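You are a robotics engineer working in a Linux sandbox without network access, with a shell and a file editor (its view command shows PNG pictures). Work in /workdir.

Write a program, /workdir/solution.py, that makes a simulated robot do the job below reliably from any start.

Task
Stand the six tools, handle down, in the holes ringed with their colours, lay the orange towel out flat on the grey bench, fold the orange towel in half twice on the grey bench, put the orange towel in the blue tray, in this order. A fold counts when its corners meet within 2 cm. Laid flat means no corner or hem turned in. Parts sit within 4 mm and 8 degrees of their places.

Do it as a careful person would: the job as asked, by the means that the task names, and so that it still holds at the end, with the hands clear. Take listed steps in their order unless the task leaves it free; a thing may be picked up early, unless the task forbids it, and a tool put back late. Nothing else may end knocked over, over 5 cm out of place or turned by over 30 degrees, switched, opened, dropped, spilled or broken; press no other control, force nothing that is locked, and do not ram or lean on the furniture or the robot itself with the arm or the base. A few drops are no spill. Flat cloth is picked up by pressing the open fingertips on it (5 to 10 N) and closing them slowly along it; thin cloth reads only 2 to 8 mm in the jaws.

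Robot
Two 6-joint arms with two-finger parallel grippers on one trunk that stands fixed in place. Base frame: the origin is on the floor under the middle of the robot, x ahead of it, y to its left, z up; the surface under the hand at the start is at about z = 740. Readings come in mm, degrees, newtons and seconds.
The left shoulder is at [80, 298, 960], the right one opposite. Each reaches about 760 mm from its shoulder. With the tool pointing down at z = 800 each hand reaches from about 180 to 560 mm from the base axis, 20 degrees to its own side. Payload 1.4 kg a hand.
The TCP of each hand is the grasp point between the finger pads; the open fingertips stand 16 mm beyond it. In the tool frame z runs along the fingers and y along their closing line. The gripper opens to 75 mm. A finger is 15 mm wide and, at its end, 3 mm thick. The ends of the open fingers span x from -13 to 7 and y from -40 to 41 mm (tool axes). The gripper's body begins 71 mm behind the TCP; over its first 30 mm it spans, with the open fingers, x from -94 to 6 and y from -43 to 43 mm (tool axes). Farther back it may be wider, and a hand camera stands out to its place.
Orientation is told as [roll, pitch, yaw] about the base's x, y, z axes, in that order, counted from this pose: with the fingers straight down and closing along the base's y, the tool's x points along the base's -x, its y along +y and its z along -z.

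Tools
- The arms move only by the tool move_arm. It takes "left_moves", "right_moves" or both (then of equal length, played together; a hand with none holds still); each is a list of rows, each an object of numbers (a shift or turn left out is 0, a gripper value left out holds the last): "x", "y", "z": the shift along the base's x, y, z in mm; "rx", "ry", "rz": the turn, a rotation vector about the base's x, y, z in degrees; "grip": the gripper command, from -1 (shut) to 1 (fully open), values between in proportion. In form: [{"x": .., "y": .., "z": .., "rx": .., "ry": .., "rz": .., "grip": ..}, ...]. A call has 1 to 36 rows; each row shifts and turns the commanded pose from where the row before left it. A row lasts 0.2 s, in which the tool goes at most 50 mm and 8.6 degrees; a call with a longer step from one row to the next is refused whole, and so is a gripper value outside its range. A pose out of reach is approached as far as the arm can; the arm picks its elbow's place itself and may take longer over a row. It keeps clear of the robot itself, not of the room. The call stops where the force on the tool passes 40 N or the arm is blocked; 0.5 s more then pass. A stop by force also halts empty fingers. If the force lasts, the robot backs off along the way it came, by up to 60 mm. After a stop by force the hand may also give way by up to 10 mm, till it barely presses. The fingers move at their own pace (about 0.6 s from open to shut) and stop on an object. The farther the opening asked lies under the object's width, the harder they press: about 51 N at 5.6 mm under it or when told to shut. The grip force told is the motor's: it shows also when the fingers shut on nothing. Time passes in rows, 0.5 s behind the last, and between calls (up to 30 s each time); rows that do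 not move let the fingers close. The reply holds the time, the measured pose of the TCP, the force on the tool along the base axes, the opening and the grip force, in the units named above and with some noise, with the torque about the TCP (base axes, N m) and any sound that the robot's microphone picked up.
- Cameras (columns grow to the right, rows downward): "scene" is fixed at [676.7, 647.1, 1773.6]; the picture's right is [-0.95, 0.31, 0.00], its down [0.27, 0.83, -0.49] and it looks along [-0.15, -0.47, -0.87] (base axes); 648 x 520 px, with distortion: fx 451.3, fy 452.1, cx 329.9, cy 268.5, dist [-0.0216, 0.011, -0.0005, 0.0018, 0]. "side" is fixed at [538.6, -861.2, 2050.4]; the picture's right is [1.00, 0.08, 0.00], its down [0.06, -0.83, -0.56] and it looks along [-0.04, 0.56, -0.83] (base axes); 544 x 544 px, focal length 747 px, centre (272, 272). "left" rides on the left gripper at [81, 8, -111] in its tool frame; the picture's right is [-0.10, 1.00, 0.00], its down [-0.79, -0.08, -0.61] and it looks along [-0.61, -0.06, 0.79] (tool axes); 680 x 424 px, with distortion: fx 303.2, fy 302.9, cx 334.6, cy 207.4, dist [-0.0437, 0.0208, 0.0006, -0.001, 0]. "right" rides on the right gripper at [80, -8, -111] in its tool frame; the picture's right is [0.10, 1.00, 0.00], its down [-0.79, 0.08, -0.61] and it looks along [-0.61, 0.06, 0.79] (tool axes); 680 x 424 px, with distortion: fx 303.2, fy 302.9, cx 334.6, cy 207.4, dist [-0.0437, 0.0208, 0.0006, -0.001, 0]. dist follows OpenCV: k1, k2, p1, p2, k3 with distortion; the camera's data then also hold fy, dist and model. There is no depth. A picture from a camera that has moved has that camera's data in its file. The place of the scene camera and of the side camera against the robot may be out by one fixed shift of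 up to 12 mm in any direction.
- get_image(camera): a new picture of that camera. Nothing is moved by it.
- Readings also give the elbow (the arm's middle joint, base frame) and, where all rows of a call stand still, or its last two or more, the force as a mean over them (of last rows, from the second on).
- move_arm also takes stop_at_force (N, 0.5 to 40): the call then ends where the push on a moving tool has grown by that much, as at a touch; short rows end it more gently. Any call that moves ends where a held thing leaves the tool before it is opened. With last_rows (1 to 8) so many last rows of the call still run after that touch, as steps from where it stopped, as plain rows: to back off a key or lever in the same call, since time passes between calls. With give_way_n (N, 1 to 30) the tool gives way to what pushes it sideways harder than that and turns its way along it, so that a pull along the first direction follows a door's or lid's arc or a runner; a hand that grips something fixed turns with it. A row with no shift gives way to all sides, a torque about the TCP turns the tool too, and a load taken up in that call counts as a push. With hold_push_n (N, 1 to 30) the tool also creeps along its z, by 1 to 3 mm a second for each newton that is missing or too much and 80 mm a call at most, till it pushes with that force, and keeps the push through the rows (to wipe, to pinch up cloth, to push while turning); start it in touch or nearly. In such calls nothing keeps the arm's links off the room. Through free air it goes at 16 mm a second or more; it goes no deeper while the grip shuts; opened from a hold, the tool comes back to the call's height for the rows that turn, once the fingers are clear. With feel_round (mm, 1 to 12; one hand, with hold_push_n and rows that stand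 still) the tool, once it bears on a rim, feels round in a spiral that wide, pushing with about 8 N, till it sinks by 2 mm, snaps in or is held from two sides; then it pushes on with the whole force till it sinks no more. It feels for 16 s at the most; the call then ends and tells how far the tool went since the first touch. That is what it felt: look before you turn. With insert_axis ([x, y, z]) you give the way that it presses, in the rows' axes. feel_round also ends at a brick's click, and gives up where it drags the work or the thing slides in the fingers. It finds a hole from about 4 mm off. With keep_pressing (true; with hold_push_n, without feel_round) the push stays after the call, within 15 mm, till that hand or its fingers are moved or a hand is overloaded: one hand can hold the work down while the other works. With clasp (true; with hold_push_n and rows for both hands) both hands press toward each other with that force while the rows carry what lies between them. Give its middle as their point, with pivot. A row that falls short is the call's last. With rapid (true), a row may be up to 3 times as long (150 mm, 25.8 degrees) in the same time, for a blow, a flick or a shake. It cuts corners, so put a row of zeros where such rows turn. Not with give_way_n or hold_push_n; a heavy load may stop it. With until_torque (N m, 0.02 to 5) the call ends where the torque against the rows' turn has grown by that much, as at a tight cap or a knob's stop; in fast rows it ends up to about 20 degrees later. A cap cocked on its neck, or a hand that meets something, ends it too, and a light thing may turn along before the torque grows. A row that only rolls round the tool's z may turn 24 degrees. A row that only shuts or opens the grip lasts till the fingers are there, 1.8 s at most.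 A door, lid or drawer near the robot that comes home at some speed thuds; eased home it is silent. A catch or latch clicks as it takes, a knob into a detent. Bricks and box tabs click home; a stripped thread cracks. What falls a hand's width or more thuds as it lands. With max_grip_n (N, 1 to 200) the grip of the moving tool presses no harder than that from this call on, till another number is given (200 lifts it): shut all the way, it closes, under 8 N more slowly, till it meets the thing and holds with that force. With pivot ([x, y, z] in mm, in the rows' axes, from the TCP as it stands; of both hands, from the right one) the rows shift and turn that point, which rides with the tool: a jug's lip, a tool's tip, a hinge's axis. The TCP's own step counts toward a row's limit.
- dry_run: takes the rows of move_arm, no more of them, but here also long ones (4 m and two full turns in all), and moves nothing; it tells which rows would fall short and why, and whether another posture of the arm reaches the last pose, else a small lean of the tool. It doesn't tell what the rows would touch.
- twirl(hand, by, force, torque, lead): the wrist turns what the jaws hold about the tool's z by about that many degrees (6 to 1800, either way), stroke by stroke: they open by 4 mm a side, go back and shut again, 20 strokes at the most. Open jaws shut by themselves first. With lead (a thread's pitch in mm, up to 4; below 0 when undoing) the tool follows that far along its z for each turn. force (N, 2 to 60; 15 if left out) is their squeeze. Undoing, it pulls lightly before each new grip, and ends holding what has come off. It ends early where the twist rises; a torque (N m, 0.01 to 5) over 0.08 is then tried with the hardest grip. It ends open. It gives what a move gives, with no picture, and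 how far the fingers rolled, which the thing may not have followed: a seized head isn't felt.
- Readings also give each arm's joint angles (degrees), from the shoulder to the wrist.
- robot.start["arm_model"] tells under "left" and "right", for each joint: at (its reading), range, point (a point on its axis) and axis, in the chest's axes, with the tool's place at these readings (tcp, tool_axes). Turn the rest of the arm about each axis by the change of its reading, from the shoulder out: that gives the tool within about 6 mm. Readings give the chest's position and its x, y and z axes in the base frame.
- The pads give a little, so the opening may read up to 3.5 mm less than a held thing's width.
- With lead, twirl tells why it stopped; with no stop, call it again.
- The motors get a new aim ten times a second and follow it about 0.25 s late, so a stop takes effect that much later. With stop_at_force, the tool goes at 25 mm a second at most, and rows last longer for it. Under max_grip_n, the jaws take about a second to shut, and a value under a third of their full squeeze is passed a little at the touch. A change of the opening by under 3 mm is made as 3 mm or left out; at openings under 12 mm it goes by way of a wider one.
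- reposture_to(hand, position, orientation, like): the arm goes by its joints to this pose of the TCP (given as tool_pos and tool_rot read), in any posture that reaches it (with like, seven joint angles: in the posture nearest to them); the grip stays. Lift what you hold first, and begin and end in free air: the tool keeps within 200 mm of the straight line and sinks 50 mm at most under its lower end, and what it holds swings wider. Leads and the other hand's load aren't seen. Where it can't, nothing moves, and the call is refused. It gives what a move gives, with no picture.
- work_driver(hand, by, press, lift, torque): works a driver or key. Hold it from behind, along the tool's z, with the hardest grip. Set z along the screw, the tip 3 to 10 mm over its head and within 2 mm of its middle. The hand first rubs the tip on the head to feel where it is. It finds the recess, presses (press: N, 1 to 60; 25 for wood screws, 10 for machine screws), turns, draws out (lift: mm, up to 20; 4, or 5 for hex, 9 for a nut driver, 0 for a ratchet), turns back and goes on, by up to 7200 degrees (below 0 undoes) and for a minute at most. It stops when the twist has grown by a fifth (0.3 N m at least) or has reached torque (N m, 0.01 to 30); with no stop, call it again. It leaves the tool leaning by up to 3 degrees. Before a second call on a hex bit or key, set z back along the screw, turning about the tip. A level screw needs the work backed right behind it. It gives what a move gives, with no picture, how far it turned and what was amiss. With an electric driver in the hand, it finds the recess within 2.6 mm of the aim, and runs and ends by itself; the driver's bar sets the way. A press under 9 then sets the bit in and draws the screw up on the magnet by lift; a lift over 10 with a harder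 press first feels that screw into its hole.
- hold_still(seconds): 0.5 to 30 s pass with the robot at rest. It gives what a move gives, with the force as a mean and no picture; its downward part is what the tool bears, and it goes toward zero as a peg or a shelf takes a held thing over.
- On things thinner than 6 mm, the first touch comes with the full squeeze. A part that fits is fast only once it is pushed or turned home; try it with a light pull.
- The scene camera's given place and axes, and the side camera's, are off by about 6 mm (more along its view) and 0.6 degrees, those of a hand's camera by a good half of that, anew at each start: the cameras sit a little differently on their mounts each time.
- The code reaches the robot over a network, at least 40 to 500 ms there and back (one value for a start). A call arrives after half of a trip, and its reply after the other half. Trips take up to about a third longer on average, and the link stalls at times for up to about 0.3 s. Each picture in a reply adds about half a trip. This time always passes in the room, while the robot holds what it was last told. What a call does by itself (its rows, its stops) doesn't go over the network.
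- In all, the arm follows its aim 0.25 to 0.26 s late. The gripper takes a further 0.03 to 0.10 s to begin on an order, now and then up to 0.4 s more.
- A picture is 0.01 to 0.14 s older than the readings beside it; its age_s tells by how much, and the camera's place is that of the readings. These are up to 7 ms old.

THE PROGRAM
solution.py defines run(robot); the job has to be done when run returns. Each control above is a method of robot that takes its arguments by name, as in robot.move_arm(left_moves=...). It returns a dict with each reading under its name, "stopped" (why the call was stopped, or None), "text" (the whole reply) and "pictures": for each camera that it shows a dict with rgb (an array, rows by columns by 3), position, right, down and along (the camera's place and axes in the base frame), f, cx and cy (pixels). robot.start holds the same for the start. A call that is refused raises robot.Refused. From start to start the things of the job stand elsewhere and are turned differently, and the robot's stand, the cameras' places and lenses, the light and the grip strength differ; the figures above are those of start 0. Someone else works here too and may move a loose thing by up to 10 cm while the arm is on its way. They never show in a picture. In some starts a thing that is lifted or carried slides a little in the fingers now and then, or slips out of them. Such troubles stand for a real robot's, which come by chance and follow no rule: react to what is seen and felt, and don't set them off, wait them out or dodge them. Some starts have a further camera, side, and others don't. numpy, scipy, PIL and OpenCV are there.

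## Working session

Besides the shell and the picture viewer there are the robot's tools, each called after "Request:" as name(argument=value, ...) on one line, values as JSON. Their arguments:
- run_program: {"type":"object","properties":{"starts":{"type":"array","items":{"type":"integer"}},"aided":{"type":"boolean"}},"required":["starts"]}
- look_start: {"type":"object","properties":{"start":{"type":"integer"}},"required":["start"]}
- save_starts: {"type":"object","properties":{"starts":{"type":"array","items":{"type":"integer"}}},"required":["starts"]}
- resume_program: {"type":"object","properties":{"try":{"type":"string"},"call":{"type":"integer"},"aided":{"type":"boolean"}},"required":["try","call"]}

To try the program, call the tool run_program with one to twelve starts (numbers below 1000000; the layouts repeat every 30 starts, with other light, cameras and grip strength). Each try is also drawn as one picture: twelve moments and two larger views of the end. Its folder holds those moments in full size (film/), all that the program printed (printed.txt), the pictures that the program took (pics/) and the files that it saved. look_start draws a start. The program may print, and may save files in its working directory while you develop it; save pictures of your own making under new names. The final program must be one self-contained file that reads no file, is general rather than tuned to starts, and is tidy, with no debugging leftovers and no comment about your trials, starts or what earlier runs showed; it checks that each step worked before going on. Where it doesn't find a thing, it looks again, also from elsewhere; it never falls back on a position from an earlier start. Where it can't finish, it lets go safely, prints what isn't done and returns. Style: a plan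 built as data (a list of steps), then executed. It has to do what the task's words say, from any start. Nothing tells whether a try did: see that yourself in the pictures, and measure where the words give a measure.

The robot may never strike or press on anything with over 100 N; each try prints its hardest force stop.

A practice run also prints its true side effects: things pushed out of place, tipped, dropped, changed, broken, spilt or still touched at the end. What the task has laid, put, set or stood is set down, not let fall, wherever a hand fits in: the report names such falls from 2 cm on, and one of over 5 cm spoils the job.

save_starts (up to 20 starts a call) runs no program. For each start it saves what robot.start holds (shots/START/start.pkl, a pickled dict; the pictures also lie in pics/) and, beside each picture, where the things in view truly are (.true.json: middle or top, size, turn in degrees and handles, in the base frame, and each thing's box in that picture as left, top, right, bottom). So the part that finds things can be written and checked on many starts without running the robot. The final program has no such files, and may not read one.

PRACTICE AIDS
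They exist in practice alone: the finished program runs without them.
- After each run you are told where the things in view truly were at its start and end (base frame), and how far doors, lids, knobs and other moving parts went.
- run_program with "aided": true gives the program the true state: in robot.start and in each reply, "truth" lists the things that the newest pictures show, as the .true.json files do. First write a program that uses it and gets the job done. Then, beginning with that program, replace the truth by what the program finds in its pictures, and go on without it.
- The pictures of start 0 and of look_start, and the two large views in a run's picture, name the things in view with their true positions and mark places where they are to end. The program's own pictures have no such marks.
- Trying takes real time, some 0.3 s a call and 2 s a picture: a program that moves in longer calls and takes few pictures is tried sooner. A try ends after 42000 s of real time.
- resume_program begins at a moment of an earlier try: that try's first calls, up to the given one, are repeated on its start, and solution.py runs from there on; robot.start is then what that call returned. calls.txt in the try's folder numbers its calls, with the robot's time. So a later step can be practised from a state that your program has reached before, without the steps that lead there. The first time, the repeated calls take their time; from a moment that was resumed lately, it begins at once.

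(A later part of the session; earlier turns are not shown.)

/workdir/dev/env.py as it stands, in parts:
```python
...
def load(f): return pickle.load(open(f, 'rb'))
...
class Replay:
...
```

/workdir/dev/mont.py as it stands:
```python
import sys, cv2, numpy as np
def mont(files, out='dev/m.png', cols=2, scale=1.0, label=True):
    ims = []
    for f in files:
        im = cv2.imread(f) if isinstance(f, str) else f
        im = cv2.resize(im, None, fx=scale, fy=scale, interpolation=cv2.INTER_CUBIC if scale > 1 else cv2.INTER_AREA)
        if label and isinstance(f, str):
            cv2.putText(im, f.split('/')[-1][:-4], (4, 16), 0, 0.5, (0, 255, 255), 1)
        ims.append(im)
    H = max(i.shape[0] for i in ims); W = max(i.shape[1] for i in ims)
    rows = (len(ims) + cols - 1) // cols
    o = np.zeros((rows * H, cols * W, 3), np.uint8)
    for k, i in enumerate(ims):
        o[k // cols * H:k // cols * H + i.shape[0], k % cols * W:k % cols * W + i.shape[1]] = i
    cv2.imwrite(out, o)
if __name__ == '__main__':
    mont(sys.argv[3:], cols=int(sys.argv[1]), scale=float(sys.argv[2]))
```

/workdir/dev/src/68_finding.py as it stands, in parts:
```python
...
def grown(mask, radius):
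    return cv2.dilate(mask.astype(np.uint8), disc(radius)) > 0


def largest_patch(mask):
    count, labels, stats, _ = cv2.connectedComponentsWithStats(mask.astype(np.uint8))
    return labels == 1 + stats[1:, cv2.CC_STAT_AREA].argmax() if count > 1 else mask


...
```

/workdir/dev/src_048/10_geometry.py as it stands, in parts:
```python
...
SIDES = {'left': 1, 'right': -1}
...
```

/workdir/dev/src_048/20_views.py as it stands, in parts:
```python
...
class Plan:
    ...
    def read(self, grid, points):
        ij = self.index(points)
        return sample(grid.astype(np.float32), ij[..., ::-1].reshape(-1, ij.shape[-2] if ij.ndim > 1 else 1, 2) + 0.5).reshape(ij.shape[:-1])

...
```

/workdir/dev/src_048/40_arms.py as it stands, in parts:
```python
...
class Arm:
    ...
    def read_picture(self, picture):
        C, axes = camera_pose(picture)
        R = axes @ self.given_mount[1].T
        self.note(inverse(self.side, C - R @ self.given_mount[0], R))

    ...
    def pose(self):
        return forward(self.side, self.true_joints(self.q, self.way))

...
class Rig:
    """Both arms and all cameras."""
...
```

View /workdir/dev/m.png

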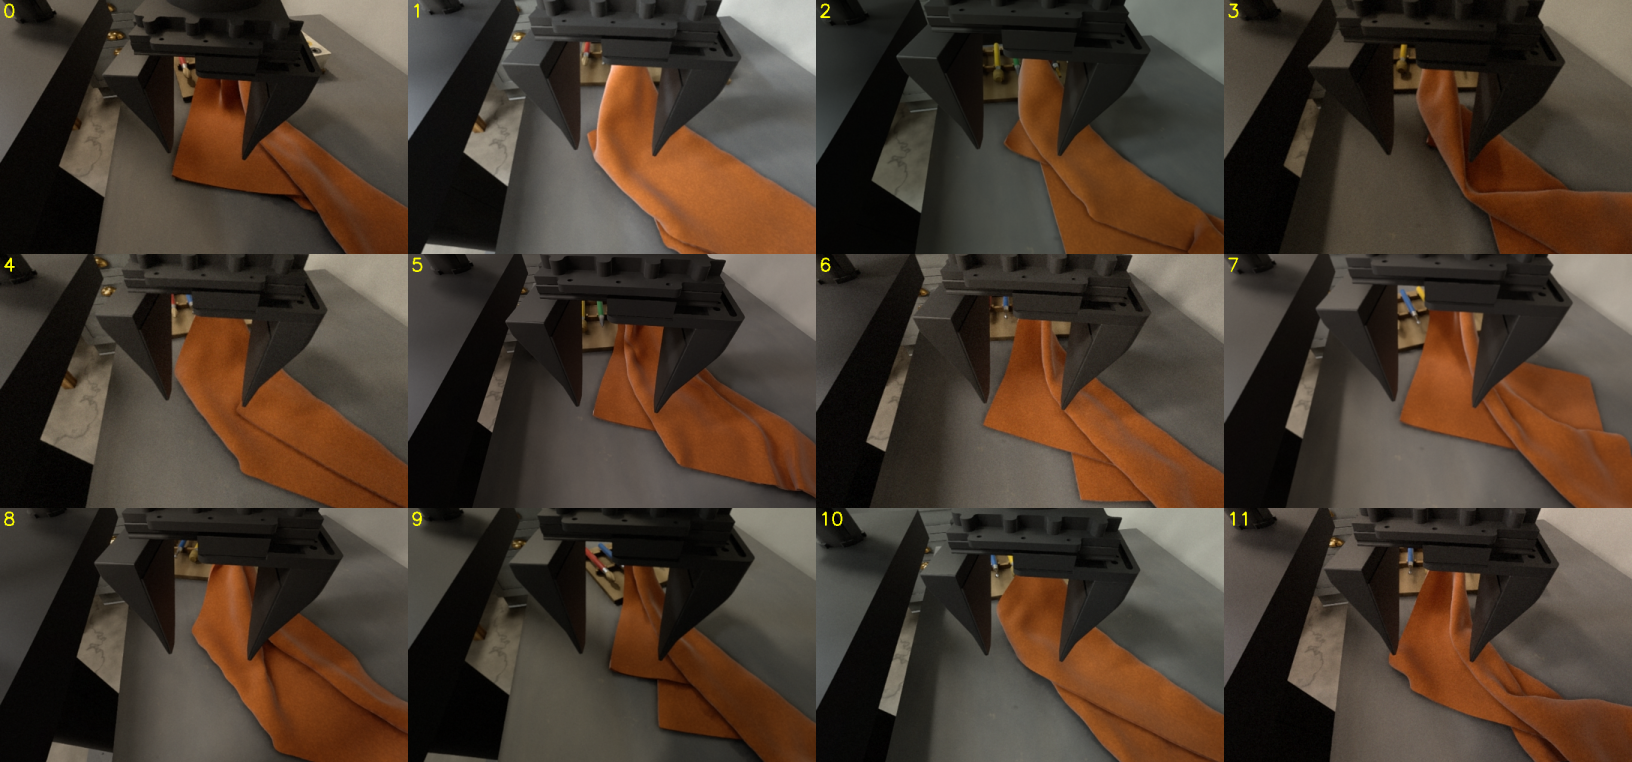

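```bash
cd /workdir/runs; for s in 6 7 8 9 10 11; do echo "=== $s"; grep "STEP\|DONE\|TROUBLE\|  hem\|slab\|apex\|  down" 049_start$s/log.txt | grep -v "STEP lay" | sed 's/by height.*//' | cut -c1-235 | head -22; done; echo; tail -32 049_start5/log.txt | grep -v "carry\|travel" | cut -c1-250
```

```text
=== 6
  56.8 #29 STEP 
 157.1 #74   down 4.2 3.6 | [[292,121,747],[290,-115,745],[681,-138,743],[675,159,743]] 0.99
 165.3 #81   slab [[263, 149], [268, -142], [687, -136], [675, 157]] [419. 292. 412. 295.] 0.99 lack [7.6 2.3 4.8 1.9] creased 380.0 | [[268,144,745],[269,-136,743],[681,-138,743],[675,159,743]] 1.0
 165.3 #81 DONE lay the towel flat open 1.0 top 756.0 pairs [280. 500. 407. 412. 502. 297.] 
 165.3 #81 STEP fold the towel in half
 201.5 #95   apex left 4.2 [[578.0, 75.0], [287.0, 67.0]] [[8.0, 5.0], [12.0, -3.0]] [ 24. 104. 272. 112.] 0.84 lack [9.2 1.6] creased 0.0 | [[291,-133,927],[549,-135,917],[584,66,743],[288,64,743]] 0.56
 201.5 #96   apex right 4.4 [[580.0, 61.0], [293.0, 88.0]] [[11.0, -3.0], [18.0, 24.0]] [  8. 112.  64.   0.] 0.69 lack [0.7 0.8] creased 0.0 | [[291,-133,927],[549,-135,917],[584,66,743],[288,64,743]] 0.56
 206.9 #97   down [ 3.4 -6.2 14.6] 4.2 [-1.3 -4.7 14.1] 4.4 | [[309,32,774],[572,12,767],[584,67,743],[288,68,743]] 0.5
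 216.0 #104   slab [[288, 67], [286, -135], [587, -135], [578, 68]] [301. 203. 290. 204.] 0.95 lack [4.1 1.4 0.8 2.3] creased 2396.0 | [[299,67,756],[578,58,753],[585,68,743],[289,69,743]] 0.5
 216.0 #104 NOT DONE fold the towel in half open 0.5 top 762.0 pairs [279. 286.  10.  12. 289. 296.] 
 216.0 #104   slab [[287, 68], [285, -136], [591, -133], [582, 70]] [306. 205. 295. 205.] 0.87 lack [4.9 2.1 0.6 3.6] creased 8532.0 | [[299,67,756],[578,58,753],[585,68,743],[289,69,743]] 0.5
 432.1 #198   down 2.7 4.4 | [[624,-83,745],[538,43,749],[256,104,743],[293,-127,742]] 0.69
 440.4 #205   slab [[260, 110], [256, -189], [626, -85], [562, 127]] [385. 300. 302. 222.] 0.84 lack [ 2.5 16.4  5.6 13.2] creased 13308.0 | [[624,-83,745],[539,43,750],[259,106,743],[276,-144,743]] 0.71
 440.4 #205 NOT DONE lay the towel flat open 0.71 top 772.0 pairs [152. 411. 353. 287. 323. 251.] 
=== 7
  60.7 #29 STEP 
 197.8 #93   down 3.4 4.2 | [[250,77,761],[277,-165,757],[652,-161,743],[625,132,746]] 0.93
 206.4 #100   slab [[245, 100], [237, -194], [651, -155], [613, 136]] [417. 295. 370. 294.] 0.95 lack [5.6 5.2 3.7 2. ] creased 1884.0 | [[254,99,743],[254,-188,752],[652,-161,743],[625,132,746]] 0.95
 206.4 #100 NOT DONE lay the towel flat open 0.95 top 764.0 pairs [287. 475. 372. 399. 490. 294.] 
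 210.5 #105   hem [616. 134. 740.] [ 648. -152.  740.] 287.78 [-48.9 -44.4] 0.03 0.13 13.2
 210.5 #105   hem [250.  98. 740.] [ 242. -192.  740.] 290.11 [40.  52.7] 0.14 0.17 11.2
 260.2 #124   down 4.3 1.8 | [[608,84,743],[587,-209,749],[280,-147,746],[291,81,751]] 0.87
 267.7 #131   slab [[258, 105], [244, -187], [619, -209], [632, 85]] [375. 293. 375. 295.] 0.98 lack [5.3 3.8 1.4 2.1] creased 200.0 | [[608,84,743],[587,-209,749],[247,-176,743],[270,103,755]] 0.91
 267.7 #131 NOT DONE lay the towel flat open 0.91 top 756.0 pairs [294. 445. 339. 342. 445. 280.] 
 272.0 #136   hem [632.  84. 740.] [ 620. -206.  740.] 290.25 [-45.3 -47.9] 0.05 0.07 13.2
 272.0 #136   hem [258.  98. 740.] [ 242. -182.  740.] 280.46 [52.7 51.5] 0.15 0.02 1.8
 323.5 #156   down 3.2 3.8 | [[332,67,748],[311,-145,751],[541,-205,743],[600,84,743]] 0.75
 331.1 #163   slab [[262, 106], [261, -186], [571, -208], [605, 84]] [310. 293. 344. 296.] 0.94 lack [ 7.6 15.9  3.1  2.7] creased 6880.0 | [[321,92,758],[316,-141,751],[541,-205,743],[600,84,743]] 0.78
 331.1 #163 NOT DONE lay the towel flat open 0.78 top 778.0 pairs [233. 370. 279. 234. 362. 295.] 
 335.3 #168   hem [606.  80. 740.] [ 574. -206.  740.] 287.78 [-49.3 -49.6] 0.07 0.07 11.2
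 385.0 #187   down 4.9 4.5 | [[556,89,743],[533,-204,743],[307,-165,747],[313,81,757]] 0.76
 392.6 #194   slab [[259, 104], [248, -187], [567, -204], [582, 90]] [320. 292. 323. 296.] 0.96 lack [2.5 0.8 2.1 3.7] creased 5352.0 | [[556,89,743],[533,-205,743],[303,-177,749],[303,103,749]] 0.79
 392.6 #194 NOT DONE lay the towel flat open 0.79 top 765.0 pairs [295. 367. 253. 232. 384. 280.] 
 396.8 #199   hem [262. 104. 740.] [ 246. -192.  740.] 296.43 [45.3 46.3] 0.13 0.16 8.8
 396.8 #199   hem [580.  88. 740.] [ 564. -204.  740.] 292.44 [-43.4 -42.1] 0.09 0.11 8.8
 448.2 #219   down 3.8 3.9 | [[330,81,749],[307,-144,748],[548,-204,743],[568,90,744]] 0.78
 455.8 #226   slab [[269, 106], [256, -185], [581, -204], [592, 92]] [326. 292. 324. 298.] 0.93 lack [ 8.7 16.2  3.4  2.8] creased 7068.0 | [[332,95,749],[317,-133,748],[548,-204,743],[568,90,744]] 0.79
=== 8
  60.2 #29 STEP 
 193.7 #89   down 3.2 5.2 | [[293,14,751],[335,-160,743],[554,-276,745],[620,-122,744]] 0.62
 202.5 #96   slab [[261, 5], [166, -225], [553, -384], [620, -129]] [418. 249. 383. 264.] 0.72 lack [  6.8  20.9 103.    6.4] creased 8588.0 | [[275,13,743],[337,-163,743],[554,-276,745],[620,-122,744]] 0.67
 202.5 #96 NOT DONE lay the towel flat open 0.67 top 785.0 pairs [187. 402. 370. 245. 286. 168.] 
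 322.9 #144   down 3.2 3.2 | [[543,88,749],[288,30,759],[306,-227,743],[517,-282,743]] 0.79
 331.5 #151   slab [[246, 56], [281, -314], [566, -258], [541, 85]] [290. 372. 297. 345.] 0.83 lack [ 9.7 26.5 26.9  0.7] creased 9368.0 | [[543,88,749],[261,56,755],[309,-219,743],[517,-282,743]] 0.82
 331.5 #151 NOT DONE lay the towel flat open 0.82 top 778.0 pairs [284. 386. 371. 279. 424. 217.] 
 344.4 #158 TROUBLE the towel has moved | [[543,88,749],[261,56,755],[309,-219,743],[517,-282,743]] 0.82
 349.9 #163 NOT DONE lay the towel flat open 0.82 top 778.0 pairs [284. 386. 371. 279. 424. 217.] 
 362.8 #170 TROUBLE the towel has moved | [[543,88,749],[261,56,755],[309,-219,743],[517,-282,743]] 0.82
 368.1 #175 NOT DONE lay the towel flat open 0.82 top 778.0 pairs [284. 386. 371. 279. 424. 217.] 
 380.9 #182 TROUBLE the towel has moved | [[543,88,749],[261,56,755],[309,-219,743],[517,-282,743]] 0.82
 386.2 #187 NOT DONE lay the towel flat open 0.82 top 778.0 pairs [284. 386. 371. 279. 424. 217.] 
 399.2 #194 TROUBLE the towel has moved | [[543,88,749],[261,56,755],[309,-219,743],[517,-282,743]] 0.82
 404.7 #199 NOT DONE lay the towel flat open 0.82 top 778.0 pairs [284. 386. 371. 279. 424. 217.] 
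=== 9
  58.9 #29 STEP 
 187.5 #91   down 4.0 4.0 | [[300,12,756],[306,-193,761],[664,-210,743],[629,84,743]] 0.83
 196.0 #98   slab [[269, 28], [263, -231], [658, -226], [625, 82]] [395. 261. 361. 311.] 0.84 lack [ 0.8 13.2 11.9 14.7] creased 8012.0 | [[271,60,760],[280,-217,755],[664,-210,743],[629,84,743]] 0.88
 196.0 #98 NOT DONE lay the towel flat open 0.88 top 785.0 pairs [277. 477. 359. 384. 461. 296.] 
 199.9 #103   hem [618.  72. 740.] [ 654. -214.  740.] 288.26 [-48.1 -41.5] 0.08 0.13 13.2
 250.4 #124   down 4.2 2.9 | [[630,39,745],[597,-255,745],[309,-190,753],[308,40,748]] 0.85
 257.9 #131   slab [[280, 67], [249, -229], [622, -262], [658, 32]] [374. 298. 380. 297.] 0.9 lack [8.2 2.6 0.8 4.5] creased 292.0 | [[629,39,745],[597,-255,746],[256,-221,743],[292,58,757]] 0.92
 257.9 #131 NOT DONE lay the towel flat open 0.92 top 757.0 pairs [296. 455. 338. 343. 437. 281.] 
 261.8 #136   hem [660.  26. 740.] [ 628. -260.  740.] 287.78 [-49.6 -54.3] 0.04 0.11 27.2
 261.8 #136   hem [282.  58. 740.] [ 250. -226.  740.] 285.8 [49.8 50.6] 0.15 0.11 0.0
 275.8 #142 TROUBLE the towel is not in the left hand | [[630,40,746],[608,-242,748],[269,-213,743],[311,67,757]] 0.89
 281.0 #147 NOT DONE lay the towel flat open 0.88 top 761.0 pairs [282. 433. 310. 340. 429. 283.] 
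 284.6 #152   hem [652.  34. 740.] [ 636. -250.  740.] 284.45 [-43.  -48.8] 0.05 0.1 17.2
 334.5 #173   down 3.0 4.0 | [[333,61,771],[333,-204,749],[548,-231,743],[557,62,745]] 0.7
 341.6 #180   slab [[287, 70], [286, -225], [573, -238], [583, 60]] [287. 296. 296. 299.] 0.9 lack [0.9 4.  2.9 5.5] creased 8292.0 | [[335,78,748],[331,-207,749],[547,-229,743],[554,63,745]] 0.71
 341.6 #180 NOT DONE lay the towel flat open 0.71 top 778.0 pairs [285. 373. 220. 217. 350. 292.] 
 345.6 #185   hem [576.  62. 740.] [ 574. -236.  740.] 298.01 [-43.2 -46.2] 0.04 0.05 11.21
 395.4 #205   down 3.8 2.3 | [[588,83,743],[611,-213,743],[331,-210,749],[348,53,755]] 0.76
 402.9 #212   slab [[290, 70], [294, -224], [619, -216], [606, 81]] [326. 296. 316. 299.] 0.9 lack [1.4 7.2 1.8 8.4] creased 5464.0 | [[588,83,743],[611,-213,743],[346,-213,749],[363,64,749]] 0.78
 402.9 #212 NOT DONE lay the towel flat open 0.78 top 765.0 pairs [297. 382. 226. 265. 372. 278.] 
=== 10
  59.4 #29 STEP 
 186.0 #90   down 2.4 7.8 | [[246,118,743],[253,-53,743],[571,-185,776],[414,-69,743]] 0.38
 194.5 #97   slab [[254, 115], [218, -38], [495, -374], [640, -182]] [436. 158. 487. 242.] 0.48 lack [  3.4  19.5 172.9  36.9] creased 3392.0 | [[239,115,743],[249,-54,743],[571,-185,776],[414,-69,743]] 0.42
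 194.5 #97 NOT DONE lay the towel flat open 0.42 top 776.0 pairs [169. 447. 254. 348. 166. 195.] 
 353.0 #166   down 2.5 4.3 | [[299,134,756],[285,-77,766],[547,-116,743],[655,-13,745]] 0.67
 361.8 #173   slab [[267, 113], [216, -132], [595, -223], [662, -10]] [390. 251. 414. 224.] 0.73 lack [ 1.6 62.3 49.8  0.7] creased 5384.0 | [[263,118,746],[260,-79,756],[547,-116,743],[655,-13,746]] 0.7
 361.8 #173 NOT DONE lay the towel flat open 0.7 top 776.0 pairs [197. 368. 413. 289. 400. 149.] 
 495.4 #226   down 1.8 3.9 | [[563,-151,743],[298,-158,743],[316,133,743],[255,36,749]] 0.53
 503.7 #233   slab [[258, 131], [245, -210], [576, -154], [494, 195]] [335. 342. 245. 360.] 0.64 lack [17.6 43.4  5.4 33. ] creased 15812.0 | [[563,-151,743],[297,-157,743],[323,123,743],[254,34,749]] 0.55
 503.7 #233 NOT DONE lay the towel flat open 0.55 top 781.0 pairs [266. 364. 360. 281. 196. 113.] 
=== 11
  57.3 #29 STEP 
 180.2 #88   down 3.1 4.7 | [[300,64,749],[276,-148,752],[639,-242,772],[674,34,746]] 0.94
 188.7 #95   slab [[269, 96], [237, -194], [650, -257], [674, 49]] [417. 293. 408. 308.] 0.95 lack [11.6 26.1 35.8  0.7] creased 1028.0 | [[280,92,743],[268,-152,743],[639,-242,772],[674,34,746]] 0.97
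 188.7 #95 NOT DONE lay the towel flat open 0.97 top 772.0 pairs [244. 490. 398. 382. 447. 278.] 
 192.7 #100   hem [676.  46. 740.] [ 662. -222.  740.] 268.37 [-51.7 -51.8] 0.1 0.1 37.2
 211.7 #109 TROUBLE the right hand cannot get at the towel | [[280,93,743],[268,-153,743],[650,-240,743],[640,14,786]] 0.97
 223.9 #117 NOT DONE lay the towel flat open 0.79 top 778.0 pairs [247. 447. 230. 370. 324. 272.] 
 386.6 #190   down 4.2 3.1 | [[275,-159,779],[269,74,743],[623,133,770],[667,-139,747]] 0.93
 396.2 #197   slab [[204, 188], [265, -188], [684, -122], [601, 258]] [424. 382. 402. 390.] 0.77 lack [59.1  0.9  3.4  1. ] creased 688.0 | [[259,-193,747],[222,96,743],[623,133,770],[667,-139,747]] 0.99
 396.2 #197 NOT DONE lay the towel flat open 0.99 top 770.0 pairs [291. 489. 412. 403. 503. 276.] 
 400.3 #202   hem [644. 180. 740.] [ 682. -120.  740.] 302.4 [-61.2 -47.6] 0.06 0.07 809.52
 400.3 #202   hem [228. 100. 740.] [ 262. -192.  740.] 293.97 [44.7 43.4] 0.06 0.06 3.2
 449.2 #220   down 3.9 3.1 | [[281,-157,758],[293,78,747],[672,80,749],[574,-184,743]] 0.92
 457.7 #227   slab [[262, 121], [256, -168], [626, -192], [681, 99]] [370. 290. 420. 297.] 0.85 lack [12.   1.1  7.7  8.1] creased 928.0 | [[243,-172,744],[266,109,743],[672,80,749],[575,-184,743]] 0.96
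 457.7 #227 NOT DONE lay the towel flat open 0.96 top 759.0 pairs [282. 498. 332. 407. 426. 281.] 

 337.4 #154   sight left [[1.0, -3.0], [-0.0, 4.0], [6.0, -13.0], [-9.0, 1.0]] [232. 224. 120. 232.] 0.94 49.0 32.4
 337.4 #155   sight right [[1.0, 12.0], [-0.0, 5.0], [-9.0, 10.0], [3.0, -8.0]] [216. 224.  88. 192.] 0.92 26.05 32.4
 345.2 #160   low [ 3.1 -2.4  5.5] [-0.9  0.2  5.7] [-0.9 -2.6  3.5] [-1.3 -0.9  4.9]
 348.7 #161   shut [14.9 -9.7  5.3] [-0.8  1.6 14.7] 6.0 [13.8  2.9  2.8] [-0.8 -2.   9.1] 13.0 | [[307,28,766],[572,27,748],[562,41,745],[301,30,751]] 0.48
 352.1 #163   apex left 4.1 [[464.0, -185.0], [473.0, 21.0]] [[-8.0, -10.0], [-5.0, -13.0]] [  8. 120. 200.   0.] 0.86 lack [0.9 1.3] creased 128.0 | [[261,34,884],[467,26,748],[458,41,745],[257,36,870]] 0.37
 352.1 #164   apex right 12.7 [[463.0, -178.0], [472.0, 29.0]] [[-8.0, -3.0], [-6.0, -5.0]] [  8.   0. 184.  96.] 0.82 lack [0.7 1.9] creased 0.0 | [[261,34,884],[467,26,748],[458,41,745],[257,36,870]] 0.37
 357.4 #165   down [-6.  -4.5 21.2] 3.8 [-3.5  0.  22.6] 12.7 | [[437,25,780],[470,26,748],[461,41,744],[431,26,767]] 0.27
 366.2 #172   slab [[309, 24], [326, -180], [474, -176], [463, 34]] [147. 206. 155. 211.] 0.89 lack [ 1.2  1.1  3.5 12.5] creased 76.0 | [[465,33,753],[467,30,748],[457,43,743],[443,26,766]] 0.27
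 366.2 #172 DONE fold the towel in half again open 0.27 top 786.0 pairs [ 4. 13. 23. 16. 24. 22.] by height [[0, 0, 743], [10, -13, 748], [8, -10, 753], [-14, -17, 766]] tray ([384.0, -361.0, 755.0], -90.0)
 366.2 #172 checkpoint fold the towel in half again
 366.2 #172 STEP put the towel in the tray
 366.2 #175    tray rss [ 383.4 -363.8] -0.1 [248. 304. 288. 312.] 0.92
 373.3 #177   sight right [[-1.0, -1.0], [-4.0, -2.0], [3.0, -0.0], [-8.0, -26.0]] [  0. 152. 176. 152.] 1.0 57.82 23.74
 379.5 #181   low [0.1 0.7 5. ] [0.1 0.2 3.6]
 383.0 #182   shut [-0.8  9.4  1.9] [-2.   1.2 16. ] 8.9 | [[464,20,753],[466,17,748],[456,30,743],[443,13,766]] 0.25
 386.0 #186    tray rss [ 383.3 -363.4] 0.05 [248. 304. 280. 304.] 0.8
 386.0 #186   lifted 7.7 | [[464,7,753],[467,2,748],[456,16,743],[444,0,764]] 0.18
 392.3 #187   in 7.9 [ 17.1 -71.   20. ] | [[474,-255,756],[476,-260,750],[463,-246,764],[454,-258,771]] 0.24
 400.5 #194    tray rs [ 382.9 -368.4] -0.91 [  0. 120. 144. 280.] 0.79
 400.5 #194   in tray 29840 22.89 [ 382.9 -368.4  740. ] -0.46 | [[474,-250,756],[475,-256,750],[463,-246,764],[454,-254,770]] 0.26
 400.5 #194 NOT DONE put the towel in the tray open 0.26 top 789.0 pairs [ 6. 12. 20. 16. 21. 12.] by height [[0, 0, 750], [-1, 6, 756], [-12, 10, 764], [-21, 2, 770]] tray ([384.0, -361.0, 755.0], -90.0)
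 400.5 #194 LEFT ['put the towel in the tray', 'put the tray back']
```

```bash
cd /workdir/dev; sed -n 1,40p src/30_board.py; sed -n 1,130p src/50_survey.py
```

```text
# ---------------------------------------------------------------- the tool board
# The board's frame lies on the bench under its middle, x toward the stand, y toward the handles' ends.

BOARD_HALF, BOARD_TOP = np.array([170.0, 110.0]), 12.0
STAND_X, STAND_HALF, STAND_TOP = 136.2, np.array([27.0, 104.0]), 52.0
RING_PITCH, RING_RADIUS, HOLE_DEPTH = 34.0, 13.1, 32.0
NOTCH_X, NOTCH_Z = -149.8 + 43.0 * np.arange(6), 30.4
HANDLE_RADIUS, HANDLE_LENGTH, HANDLE_END_Y = 6.5, 110.0, 80.0
TOOL_LENGTH, HEAD_RADIUS, END_RADIUS = 155.0, 11.0, 4.0
RAIL_Y, RAIL_TOP = (-12.0, 60.0), 28.0
# Direction in Lab space in which each colour stands out from wood, stone and bench.
CONTRAST = {'red': (0, 1, 0), 'yellow': (0.2, 0, 1), 'green': (0, -1, 0), 'blue': (0, 0, -1), 'purple': (0, 0.6, -0.8),
            'black': (-0.6, 0, -0.8), 'wood': (0, 0, 1), 'stone': (1, 0, 0)}
COLOURS = ('red', 'blue', 'yellow', 'green', 'purple', 'black')


def hole_place(index):
    return np.array([STAND_X, (index - 2.5) * RING_PITCH, STAND_TOP])


def board_outline(grow=0.0):
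    return np.array([[-1, -1, 0], [1, -1, 0], [1, 1, 0], [-1, 1, 0]]) * np.append(BOARD_HALF + grow, 0)


class Outline:
    """Model edges: points, tangents, the direction into the thing, and its colour contrast."""

    def __init__(self):
        self.rows = []

    def line(self, a, b, count, inward, colour):
        a, b = np.asarray(a, float), np.asarray(b, float)
        for s in (np.arange(count) + 0.5) / count:
            self.rows.append([a + s * (b - a), unit(b - a), inward, CONTRAST[colour]])

    def ring(self, centre, colour):
        for a in np.arange(14) * 360 / 14:
            self.rows.append([centre + RING_RADIUS * along(a), along(a + 90), -along(a), CONTRAST[colour]])


# ---------------------------------------------------------------- what stands on the bench

PLATFORM = (0, 0, 828), (168, 435, 35)  # middle and half size of the slab that the arms stand on
TRAY_HALF, TRAY_WALL, TRAY_TOP, TRAY_FLOOR = np.array([150.0, 120.0]), 6.0, 30.0, 4.0


def box_gap(points, centre, half):
    outside = abs(points - centre) - half
    return length(np.maximum(outside, 0)) + np.minimum(outside.max(-1), 0)


def tool_gap(points, handle):
    end, axis = handle
    s = np.clip((points - end) @ axis, 0, TOOL_LENGTH)
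    return length(points - end - np.outer(s, axis)) - np.where(s > HANDLE_LENGTH + 15, HEAD_RADIUS, HANDLE_RADIUS)


def level_pose(xy, yaw):
    return at_height(xy, BENCH), rz(yaw)


class Fixture:
    """A rigid thing with a frame of its own, which pictures of its edges keep up to date."""
    middle = np.zeros(3)

    def __init__(self, pose):
        self.pose = pose

    @property
    def yaw(self):
        return heading(self.pose[1][:, 0])

    def to_base(self, points):
        return self.pose[0] + np.asarray(points, float) @ self.pose[1].T

    def to_local(self, points):
        return (np.asarray(points, float) - self.pose[0]) @ self.pose[1]

    def placed(self, pose):
        return chain(self.pose, pose)

    def anchor(self, view, guesses=()):
        """The thing's frame as the view shows it, or None; it is sought where it was and at the guessed frames."""
        trials = [(self.pose, 3.0, 0.5, (6, 4, 3, 2)), (self.pose, 4.0, 0.5, (16, 10, 6, 4, 3, 2))]
        trials += [(guess, 12.0, 1.5, (12, 8, 5, 3, 2)) for guess in guesses]
        best = (None, None, 0, 0.0)
        for frame, shift, twist, reaches in trials:
            fit = fit_camera(view, chain(undo(frame), view.pose), np.repeat([shift, twist], 3), self.edges, reaches)
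            best = max(best, fit, key=lambda f: f[2])
            if best[3] > 0.85:
                break
        pose, _, agree, share = best
        frame = chain(view.pose, undo(pose)) if agree >= 22 and share > 0.5 else None
        LOG('   anchor', type(self).__name__, view.name, agree, share, frame and frame[0] + frame[1] @ self.middle - self.to_base(self.middle))
        if frame and agree >= 50:
            R = rz(heading(frame[1][:, 0]))
            self.pose = frame[0] + (frame[1] - R) @ self.middle, R
        return frame


class Board(Fixture):
    """The board: which tool belongs in which notch, and where the tools lie that do not stand yet."""

    def __init__(self, pose, notches):
        super().__init__(pose)
        self.notches = notches
        self.lying = {colour: self.in_notch(colour) for colour in COLOURS}

    def in_notch(self, colour):
        return np.array([NOTCH_X[self.notches[colour]], HANDLE_END_Y, NOTCH_Z]), np.array([0.0, -1.0, 0.0])

    def edges(self, eye):
        return board_edges(eye, self.lying)

    def gap(self, points, but=None):
        points = self.to_local(points)
        return np.min([box_gap(points, (0, 0, 0), (*BOARD_HALF, BOARD_TOP))] + [box_gap(points, (-40, y, 0), (130, 4, RAIL_TOP)) for y in RAIL_Y]
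                      + [tool_gap(points, handle) for colour, handle in self.lying.items() if colour != but], axis=0)


class Stand(Fixture):
    """The stand, in the frame that the board has while the stand is at its place on it."""
    middle = np.array([STAND_X, 0.0, STAND_TOP])

    def __init__(self, pose, rings):
        super().__init__(pose)
        self.rings, self.filled = rings, set()

    def hole(self, colour):
        return hole_place(self.rings[colour])

    def in_hole(self, colour):
        return self.hole(colour) - HOLE_DEPTH * UP, UP

    def edges(self, eye):
        return stand_edges(eye, self.rings)

    def gap(self, points):
        points = self.to_local(points)
        return np.min([box_gap(points, (STAND_X, 0, 0), (*STAND_HALF, STAND_TOP))] + [tool_gap(points, self.in_hole(c)) for c in self.filled], axis=0)


class Tray(Fixture):
    """The tray, in a frame on the bench under its middle, x along its length."""

    @property
    def corners(self):
        return rectangle(self.pose[0], self.yaw, TRAY_HALF)

    def gap(self, points):
        points = self.to_local(points)
        wall = abs(box_gap(points[:, :2], 0, TRAY_HALF - TRAY_WALL / 2)) - TRAY_WALL / 2
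        return np.maximum(wall, points[:, 2] - TRAY_TOP)


class Scene:
    """The robot and all that is known about the bench."""

    def __init__(self, robot):
        self.rig = Rig(robot)
        self.board = self.stand = self.tray = None
        self.workplace = np.array([260.0, 0.0])  # the middle of the flat towel's near hem
        self.tray_moved = np.zeros(3)  # the shift and turn that the robot has given the tray
        self.towel = None  # its corners, while it lies flat or folded
        self.holds = {}  # for each hand with cloth, its axes while the cloth runs from it along the base's x

    def gap(self, points, but=None):
        """How far each point is from the rigid things on the bench."""
```

```bash
cd /workdir/runs; awk '$1>378 && $1<425' 049_start1/log.txt | cut -c1-260; echo; awk '$1>280 && $1<295' 049_start2/log.txt | cut -c1-260; awk '$1>331 && $1<346' 049_start8/log.txt | cut -c1-260; echo; grep "  edge" 049_start{0,4,5,7,9}/log.txt | cut -c1-150; awk '$1>261 && $1<277' 049_start9/log.txt | cut -c1-260
```

```text
 378.2 #176   trail [ 293.1 -220.4  961.2] [ 500. -112.  740.] -142.43 0.4 231.69 | [[490,-148,751],[471,-139,743],[331,-104,757],[263,-216,962]] 0.27
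 378.2 #176    carry {'r': '-54/1/16/175 -54/0/38/95 -54/0/42/50'}
 383.9 #178    carry {'r': '-54/0/33/111'}
 385.7 #179    travel 70 0 96.56 114.56
 392.2 #184   tips [(0, 'r', [394, -70], 0.17), (36, 'r', [320, -286], 0.26), (88, 'r', [502, -116], 0.42), (90, 'l', [394, -70], 0.17)]
 392.2 #184    travel 70 0 13.65 31.65
 398.3 #186   tip right [394. -70. 740.] -58.65 0.0 31.35 seen [396. -64. 740.] -58.81 0.25 | [[488,-146,752],[471,-139,743],[342,-90,743],[285,-157,781]] 0.29
 402.8 #189   low [ 2.8  0.7 10.7] [-0.8 -0.2  4.6]
 406.2 #190   shut [2.3 0.8 7.2] [-0.7 -0.9 12.2] 4.8 | [[483,-129,762],[464,-128,743],[340,-88,743],[283,-157,779]] 0.28
 406.2 #190    carry {'r': '31/0/36/82'}
 407.4 #191    carry {'r': '62/0/18/149 92/16/13/164 122/21/10/173 116/42/21/179 139/88/8/193 87/74/31/186'}
 413.7 #192   REPLY {'right hand out of reach, approached as far as the arm can': 'row 27 (row 27: the arm would meet the other arm; short by 6.0 mm and 5.0 degrees)'}
 415.9 #193   REPLY {'right hand out of reach, approached as far as the arm can': "row 8 (row 8: the arm can't take that pose from this posture; short by 7.0 mm and 5.0 degrees)"}
 415.9 #193    carry {'r': '116/44/12/178 125/39/27/193 125/15/11/191 125/7/13/193 125/0/15/150'}
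 416.8 #194   REPLY {'right hand out of reach, approached as far as the arm can': "row 1 (row 1: the arm can't take that pose from this posture; short by 17.0 mm and 7.0 degrees)"}
 416.8 #194    travel 70 0 7.76 25.76
 419.8 #198   trail [ 546.2  -41.8 1173.4] [ 898. -210.  740.] 140.08 0.09 191.71 | [[556,38,1169],[502,48,1040],[597,-28,756],[573,-93,793]] 0.13
 419.8 #198 TROUBLE the left hand cannot get at the towel | [[556,38,1169],[502,48,1040],[597,-28,756],[573,-93,793]] 0.13
 419.8 #198    carry {'r': '97/62/19/180 97/46/27/176 97/31/28/164 97/15/20/119 97/8/23/64'}
 421.5 #199   REPLY {'right hand out of reach, approached as far as the arm can': "row 1 (row 1: the arm can't take that pose from this posture; short by 44.0 mm and 7.0 degrees)"}
 422.8 #200   REPLY {'right hand out of reach, approached as far as the arm can': "row 1 (row 1: the arm can't take that pose from this posture; short by 39.0 mm and 5.0 degrees)"}
 422.8 #200    carry {'r': '103/76/29/185 107/82/22/184'}

 280.7 #136   slab [[228, 90], [263, -293], [506, -245], [452, 141]] [248. 386. 229. 391.] 0.72 lack [14.2 89.3 16.9  0.5] creased 19164.0 | [[448,134,743],[212,8,755],[398,-225,750],[491,-224,751]] 0.67
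 280.7 #136 NOT DONE lay the towel flat open 0.67 top 777.0 pairs [268. 362. 361. 298. 363.  93.] by height [[0, 0, 743], [-50, -359, 750], [43, -358, 751], [-236, -126, 755]] tray ([507.0, -406.0, 755.0], -92.0)
 280.7 #136 STEP lay the towel flat
 280.7 #136    travel 70 0 89.7 107.7
 284.1 #141    tray rs [ 516.2 -395. ] -0.19 [216. 296. 240. 256.] 0.98
 284.1 #141 workplace [245.  -32.8] 145.21 -273.9
 284.1 #141   tips [(-38, 'r', [470, -280], 0.22), (-33, 'r', [392, -292], 0.26), (-22, 'r', [208, 16], 0.16), (0, 'r', [272, -198], 0.24)]
 284.1 #141    travel 70 0 26.02 44.02
 292.6 #143   tip right [ 470. -280.  740.] 112.41 15.31 22.41 seen [ 462. -234.  740.] 111.51 0.35 | [[448,134,743],[212,8,755],[398,-225,750],[491,-224,751]] 0.67
 292.6 #143 TROUBLE the towel has moved | [[448,134,743],[212,8,755],[398,-225,750],[491,-224,751]] 0.67
 292.6 #143    travel 70 0 23.95 41.95
 331.5 #151   slab [[246, 56], [281, -314], [566, -258], [541, 85]] [290. 372. 297. 345.] 0.83 lack [ 9.7 26.5 26.9  0.7] creased 9368.0 | [[543,88,749],[261,56,755],[309,-219,743],[517,-282,743]] 0.82
 331.5 #151 NOT DONE lay the towel flat open 0.82 top 778.0 pairs [284. 386. 371. 279. 424. 217.] by height [[0, 0, 743], [-208, 63, 743], [26, 370, 749], [-256, 338, 755]] tray ([485.0, -404.0, 755.0], -91.0)
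 331.5 #151 STEP lay the towel flat
 331.5 #151    travel 70 0 103.27 121.27
 335.6 #156    tray rs [ 478.2 -405. ] -0.74 [240. 104. 144. 216.] 0.98
 335.6 #156 workplace [245.  -91.1] 86.86 -282.75
 335.6 #156   tips [(-72, 'r', [282, -284], 0.15), (-60, 'r', [362, -316], 0.13), (-23, 'r', [256, 60], 0.18), (-10, 'r', [404, -306], 0.23)]
 335.6 #156    travel 70 0 26.83 44.83
 344.4 #158   tip right [ 282. -284.  740.] 79.05 0.0 -10.95 seen [ 270. -242.  740.] 23.41 0.15 | [[543,88,749],[261,56,755],[309,-219,743],[517,-282,743]] 0.82
 344.4 #158 TROUBLE the towel has moved | [[543,88,749],[261,56,755],[309,-219,743],[517,-282,743]] 0.82
 344.4 #158    travel 70 0 27.82 45.82

049_start0/log.txt: 205.1 #89   edge 3.2 4.6 | [[668,43,1131],[704,-159,1151],[734,-154,796],[729,134,843]] 0.11
049_start0/log.txt: 336.5 #143   edge 3.5 4.9 | [[699,75,1157],[702,-155,1150],[697,-217,793],[737,58,775]] 0.11
049_start0/log.txt: 410.0 #175   edge 2.6 4.3 | [[675,108,767],[688,-182,768],[717,-153,1140],[701,63,1157]] 0.12
049_start4/log.txt: 169.7 #75   edge 4.1 7.0 | [[716,97,1149],[731,-70,1119],[756,-180,883],[746,-52,807]] 0.18
049_start4/log.txt: 302.0 #131   edge 2.9 4.1 | [[716,103,1149],[720,-127,1149],[718,-191,797],[757,93,768]] 0.12
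049_start4/log.txt: 371.2 #164   edge 3.4 4.1 | [[674,123,765],[736,-158,777],[724,-110,1155],[722,111,1138]] 0.11
049_start4/log.txt: 439.6 #197   edge 3.8 3.8 | [[715,132,1146],[736,-102,1137],[718,-131,765],[707,152,787]] 0.1
049_start5/log.txt: 193.0 #90   edge 4.1 3.1 | [[673,19,1117],[685,-165,1161],[741,-77,769],[616,88,879]] 0.14
049_start5/log.txt: 259.8 #121   edge 4.1 3.6 | [[691,64,1145],[684,-172,1172],[762,-201,788],[720,83,770]] 0.12
049_start7/log.txt: 187.6 #91   edge 3.2 4.2 | [[670,37,1126],[684,-159,1149],[722,-157,786],[722,134,820]] 0.12
049_start7/log.txt: 249.8 #122   edge 4.3 1.8 | [[649,94,770],[659,-189,785],[698,-147,1157],[697,72,1152]] 0.14
049_start7/log.txt: 313.0 #154   edge 3.4 4.0 | [[725,88,1136],[709,-174,1143],[640,-205,820],[698,76,796]] 0.11
049_start7/log.txt: 374.4 #185   edge 4.9 4.5 | [[648,77,783],[682,-210,806],[706,-172,1148],[699,87,1145]] 0.12
049_start7/log.txt: 437.8 #217   edge 3.9 3.9 | [[726,87,1126],[721,-162,1158],[666,-214,825],[697,79,804]] 0.12
049_start9/log.txt: 178.2 #89   edge 4.0 4.6 | [[703,-7,1134],[705,-182,1154],[761,-199,799],[708,70,849]] 0.14
049_start9/log.txt: 241.0 #122   edge 4.4 2.9 | [[666,64,774],[661,-213,784],[721,-181,1155],[717,38,1152]] 0.14
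049_start9/log.txt: 324.8 #171   edge 3.0 4.2 | [[711,69,1141],[724,-203,1128],[695,-214,801],[641,52,814]] 0.15
049_start9/log.txt: 385.8 #203   edge 3.8 2.3 | [[677,79,801],[694,-213,802],[731,-209,1126],[725,65,1144]] 0.11
 261.8 #136    tray rs [ 445.8 -389.7] 0.35 [240. 296. 224. 312.] 0.97
 261.8 #136 workplace [262.  -80.1] 97.94 -269.52
 261.8 #136   hem [660.  26. 740.] [ 628. -260.  740.] 287.78 [-49.6 -54.3] 0.04 0.11 27.2
 261.8 #136   hem [282.  58. 740.] [ 250. -226.  740.] 285.8 [49.8 50.6] 0.15 0.11 0.0
 261.8 #136    travel 70 0 72.57 90.57
 267.7 #138   tip left [660.  26. 740.] -145.99 27.2 -45.99 seen [664.  28. 740.] -151.14 0.13 | [[629,39,745],[597,-255,746],[256,-221,743],[292,58,757]] 0.92
 272.1 #141   low [ 2.6 -2.7 12.1] [ 4.6 -1.5  0.1]
 275.8 #142   shut [ 6.8 -1.3  5.7] [ 6.3 -1.8  4.2] 0.0 | [[630,40,746],[608,-242,748],[269,-213,743],[311,67,757]] 0.89
 275.8 #142 TROUBLE the towel is not in the left hand | [[630,40,746],[608,-242,748],[269,-213,743],[311,67,757]] 0.89
 275.8 #142    travel 70 0 27.35 45.35
```

```bash
cd /workdir/runs; ls 049_start1 | head -80 | tr '\n' ' '; sed -n 188,200p 049_start1/calls.txt | cut -c1-300; cd ../dev; cat > h1.py <<'E'
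exec(open('/workdir/dev/env.py').read())
import glob
st=load('/workdir/shots/1/start.pkl')
for j in st['arm_model']['right']['joints'] if isinstance(st['arm_model']['right'],dict) and 'joints' in st['arm_model']['right'] else [st['arm_model']['right']]: print(j)
fs=sorted(glob.glob('/workdir/runs/049_start1/pics/*right.json'))[-3:]
r=Replay('049_start1'); rig=Rig(r)
for f in fs:
    p=json.load(open(f)); rig.right.read_picture(p); print(f[-15:],rig.right.q, rig.right.pose[0])
E
python3 h1.py; sed -n 130,175p src/50_survey.py
```

```text
calls.txt cp_29.pkl d001_over.pkl d002_wall.pkl d003_over.pkl d004_tip.pkl d005_trail.pkl d006_tip.pkl d007_tips.pkl d008_tip.pkl d009_after.pkl d010_over.pkl d011_tip.pkl d012_trail.pkl d013_tip.pkl d014_tips.pkl d015_tip.pkl d016_after.pkl d017_over.pkl d018_tip.pkl d019_trail.pkl d020_tip.pkl d021_trail.pkl d022_after.pkl film film.png log.txt pics printed.txt solution.py 188 401.4 s move_arm
189 402.8 s move_arm
190 406.2 s move_arm
191 407.4 s move_arm
192 413.7 s move_arm
193 415.9 s move_arm
194 416.8 s move_arm
195 419.8 s move_arm
196 419.9 s get_image
197 420.1 s get_image
198 420.3 s get_image
199 421.5 s move_arm
200 422.8 s move_arm
{'at': [48.01, 23.63, 0.0, 75.22, 80.27, 90.11, 46.81], 'range': [[-148.0, 173.0], [-88.0, 118.0], [0.0, 0.0], [2.0, 175.0], [-88.0, 88.0], [2.0, 178.0], [-118.0, 118.0]], 'point': [[60.0, -300.0, -40.9], [73.4, -285.1, 0.0], [73.4, -285.1, 0.0], [144.1, -206.5, 241.9], [312.3, -19.7, 263.5], [339.5, 10.5, 190.1], [313.5, -18.5, 154.2]], 'axis': [[0.0, 0.0, 1.0], [-0.7433, 0.669, 0.0], [0.0, 0.0, 0.0], [-0.7433, 0.669, 0.0], [-0.7433, 0.669, 0.0], [-0.6689, -0.7432, -0.0153], [0.0117, 0.0101, -0.9999]], 'slides': [False, False, False, False, False, False, False], 'tcp': [271.0, -18.1, 22.7], 'tool_axes':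 [[-0.9997, -0.0208, -0.0119], [-0.0209, 0.9997, 0.0099], [0.0117, 0.0101, -0.9999]]}
/213_right.json [ 13.5   8.5  78.2  85.2  -6.1 -46.2] [ 357.9 -241.6 1050.7]
/217_right.json [32.9 45.2 75.7 55.7  0.8  3.9] [411.6 -73.4 828.3]
/236_right.json [ 12.3   5.   73.3  86.8  -8.2 -47.9] [ 358.6 -242.3 1089. ]
        """How far each point is from the rigid things on the bench."""
        return np.min([self.board.gap(points, but)] + [thing.gap(points) for thing in (self.stand, self.tray) if thing and thing is not but], axis=0)

    def clearance(self, points, but=None):
        """The least distance of these points from the bench and the rigid things on it."""
        return min(points[:, 2].min() - BENCH, self.gap(points, but).min())

    def room(self, arm, pose, opening, other=None, but=None):
        """The least distance of an arm from the things, the robot and the other arm; the fingertips may touch the bench."""
        centres, radii = body_of(arm.side, pose, opening)
        gaps = np.minimum(self.gap(centres, but), box_gap(centres, *PLATFORM))
        behind_tips = (centres - pose[0]) @ pose[1][:, 2] < -20
        room = min((gaps - radii).min(), centres[behind_tips, 2].min() - BENCH)
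        if other is not None:
            others, sizes = body_of(-arm.side, other, 45)
            room = min(room, (cdist(centres, others) - radii[:, None] - sizes).min() - 6)
        return room


# ---------------------------------------------------------------- finding the board and calibrating on it

def viewing_pose(arm, target, distance, yaw, roll=0.0):
    """A hand pose that shows the target in the free upper half of the picture, as nearly from above as the arm allows."""
    for lean in range(0, 70, 4):
        R = hand_axes(yaw, lean, roll)
        pose = target - distance * R @ unit([-0.43, 0, 0.9]) - R @ arm.mount()[0], R
        if arm.slack(pose) > 6 and pose[0][0] > 200 and pose[0][2] > BENCH + 120:
            return pose
    return None


def sight_board(view, board, stand):
    """The camera's pose against the untouched board from this picture alone, with its information matrix, or None."""
    marks = {c: np.array([end + s * axis for s in np.linspace(8, HANDLE_LENGTH - 8, 8)] + [stand.hole(c) + 10 * along(a) for a in range(0, 360, 60)])
             for c, (end, axis) in board.lying.items() if c != 'black'}
    pose = align_colours(view, chain(undo(board.pose), view.pose), marks)
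    for spread, reaches in (((10.0, 1.5), (8, 5, 3) if view.name in SIDES else (4, 3)), ((30.0, 4.0), (3, 2))):
        pose, information, agree, share = fit_camera(view, pose, np.repeat(spread, 3), lambda eye: np.hstack([board.edges(eye), stand.edges(eye)]), reaches)
    LOG('  sight', view.name, agree, share)
    return (pose, information) if agree > 70 and share > 0.7 else None


def calibrate(rig, place, sightings, fingertips):
    """Fits the board's place, the arms' errors and the fixed cameras to all sightings of the board at once."""
    names = list(rig.arms) + list(rig.fixed)
    spreads = [ARM_ERROR_SPREAD if name in rig.arms else np.repeat([6.0, 0.5], 3) for name in names]
```

```bash
cd /workdir/dev; cat > h2.py <<'E'
exec(open('/workdir/dev/env.py').read())
import glob
# usage: h2.py run start:tag:k:cam ...  (crop around the towel)
ims=[]
for a in sys.argv[3:]:
    s,tag,k,cam=a.split(':')
    f=sorted(glob.glob(f'/workdir/runs/{sys.argv[1]}_start{s}/d*_{tag}.pkl'))[int(k)]
    for v in load(f):
        if v.name in cam.split(',') or cam=='any':
            ys,xs=np.nonzero(largest_patch(grown(v.towel,12)))
            if not len(ys): continue
            cy,cx=(ys.min()+ys.max())//2,(xs.min()+xs.max())//2; r=max(np.ptp(ys),np.ptp(xs))//2+8
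            im=cv2.copyMakeBorder(v.rgb[...,::-1].copy(),r,r,r,r,0)[cy:cy+2*r,cx:cx+2*r]
            im=cv2.resize(im,(400,400),interpolation=cv2.INTER_CUBIC)
            if v.name in SIDES: im=cv2.rotate(im,cv2.ROTATE_180)
            im=np.ascontiguousarray(im); cv2.putText(im,f'{s} {tag}{k} {v.name}',(5,22),0,.7,(0,255,255),2); ims.append(im)
mont(ims,'/workdir/dev/m.png',int(sys.argv[2]),1)
E
python3 h2.py 049 4 6:after:1:left,right 5:after:2:left,right 5:after:3:left,right 5:after:4:left,right
```

```text
(no output)
```

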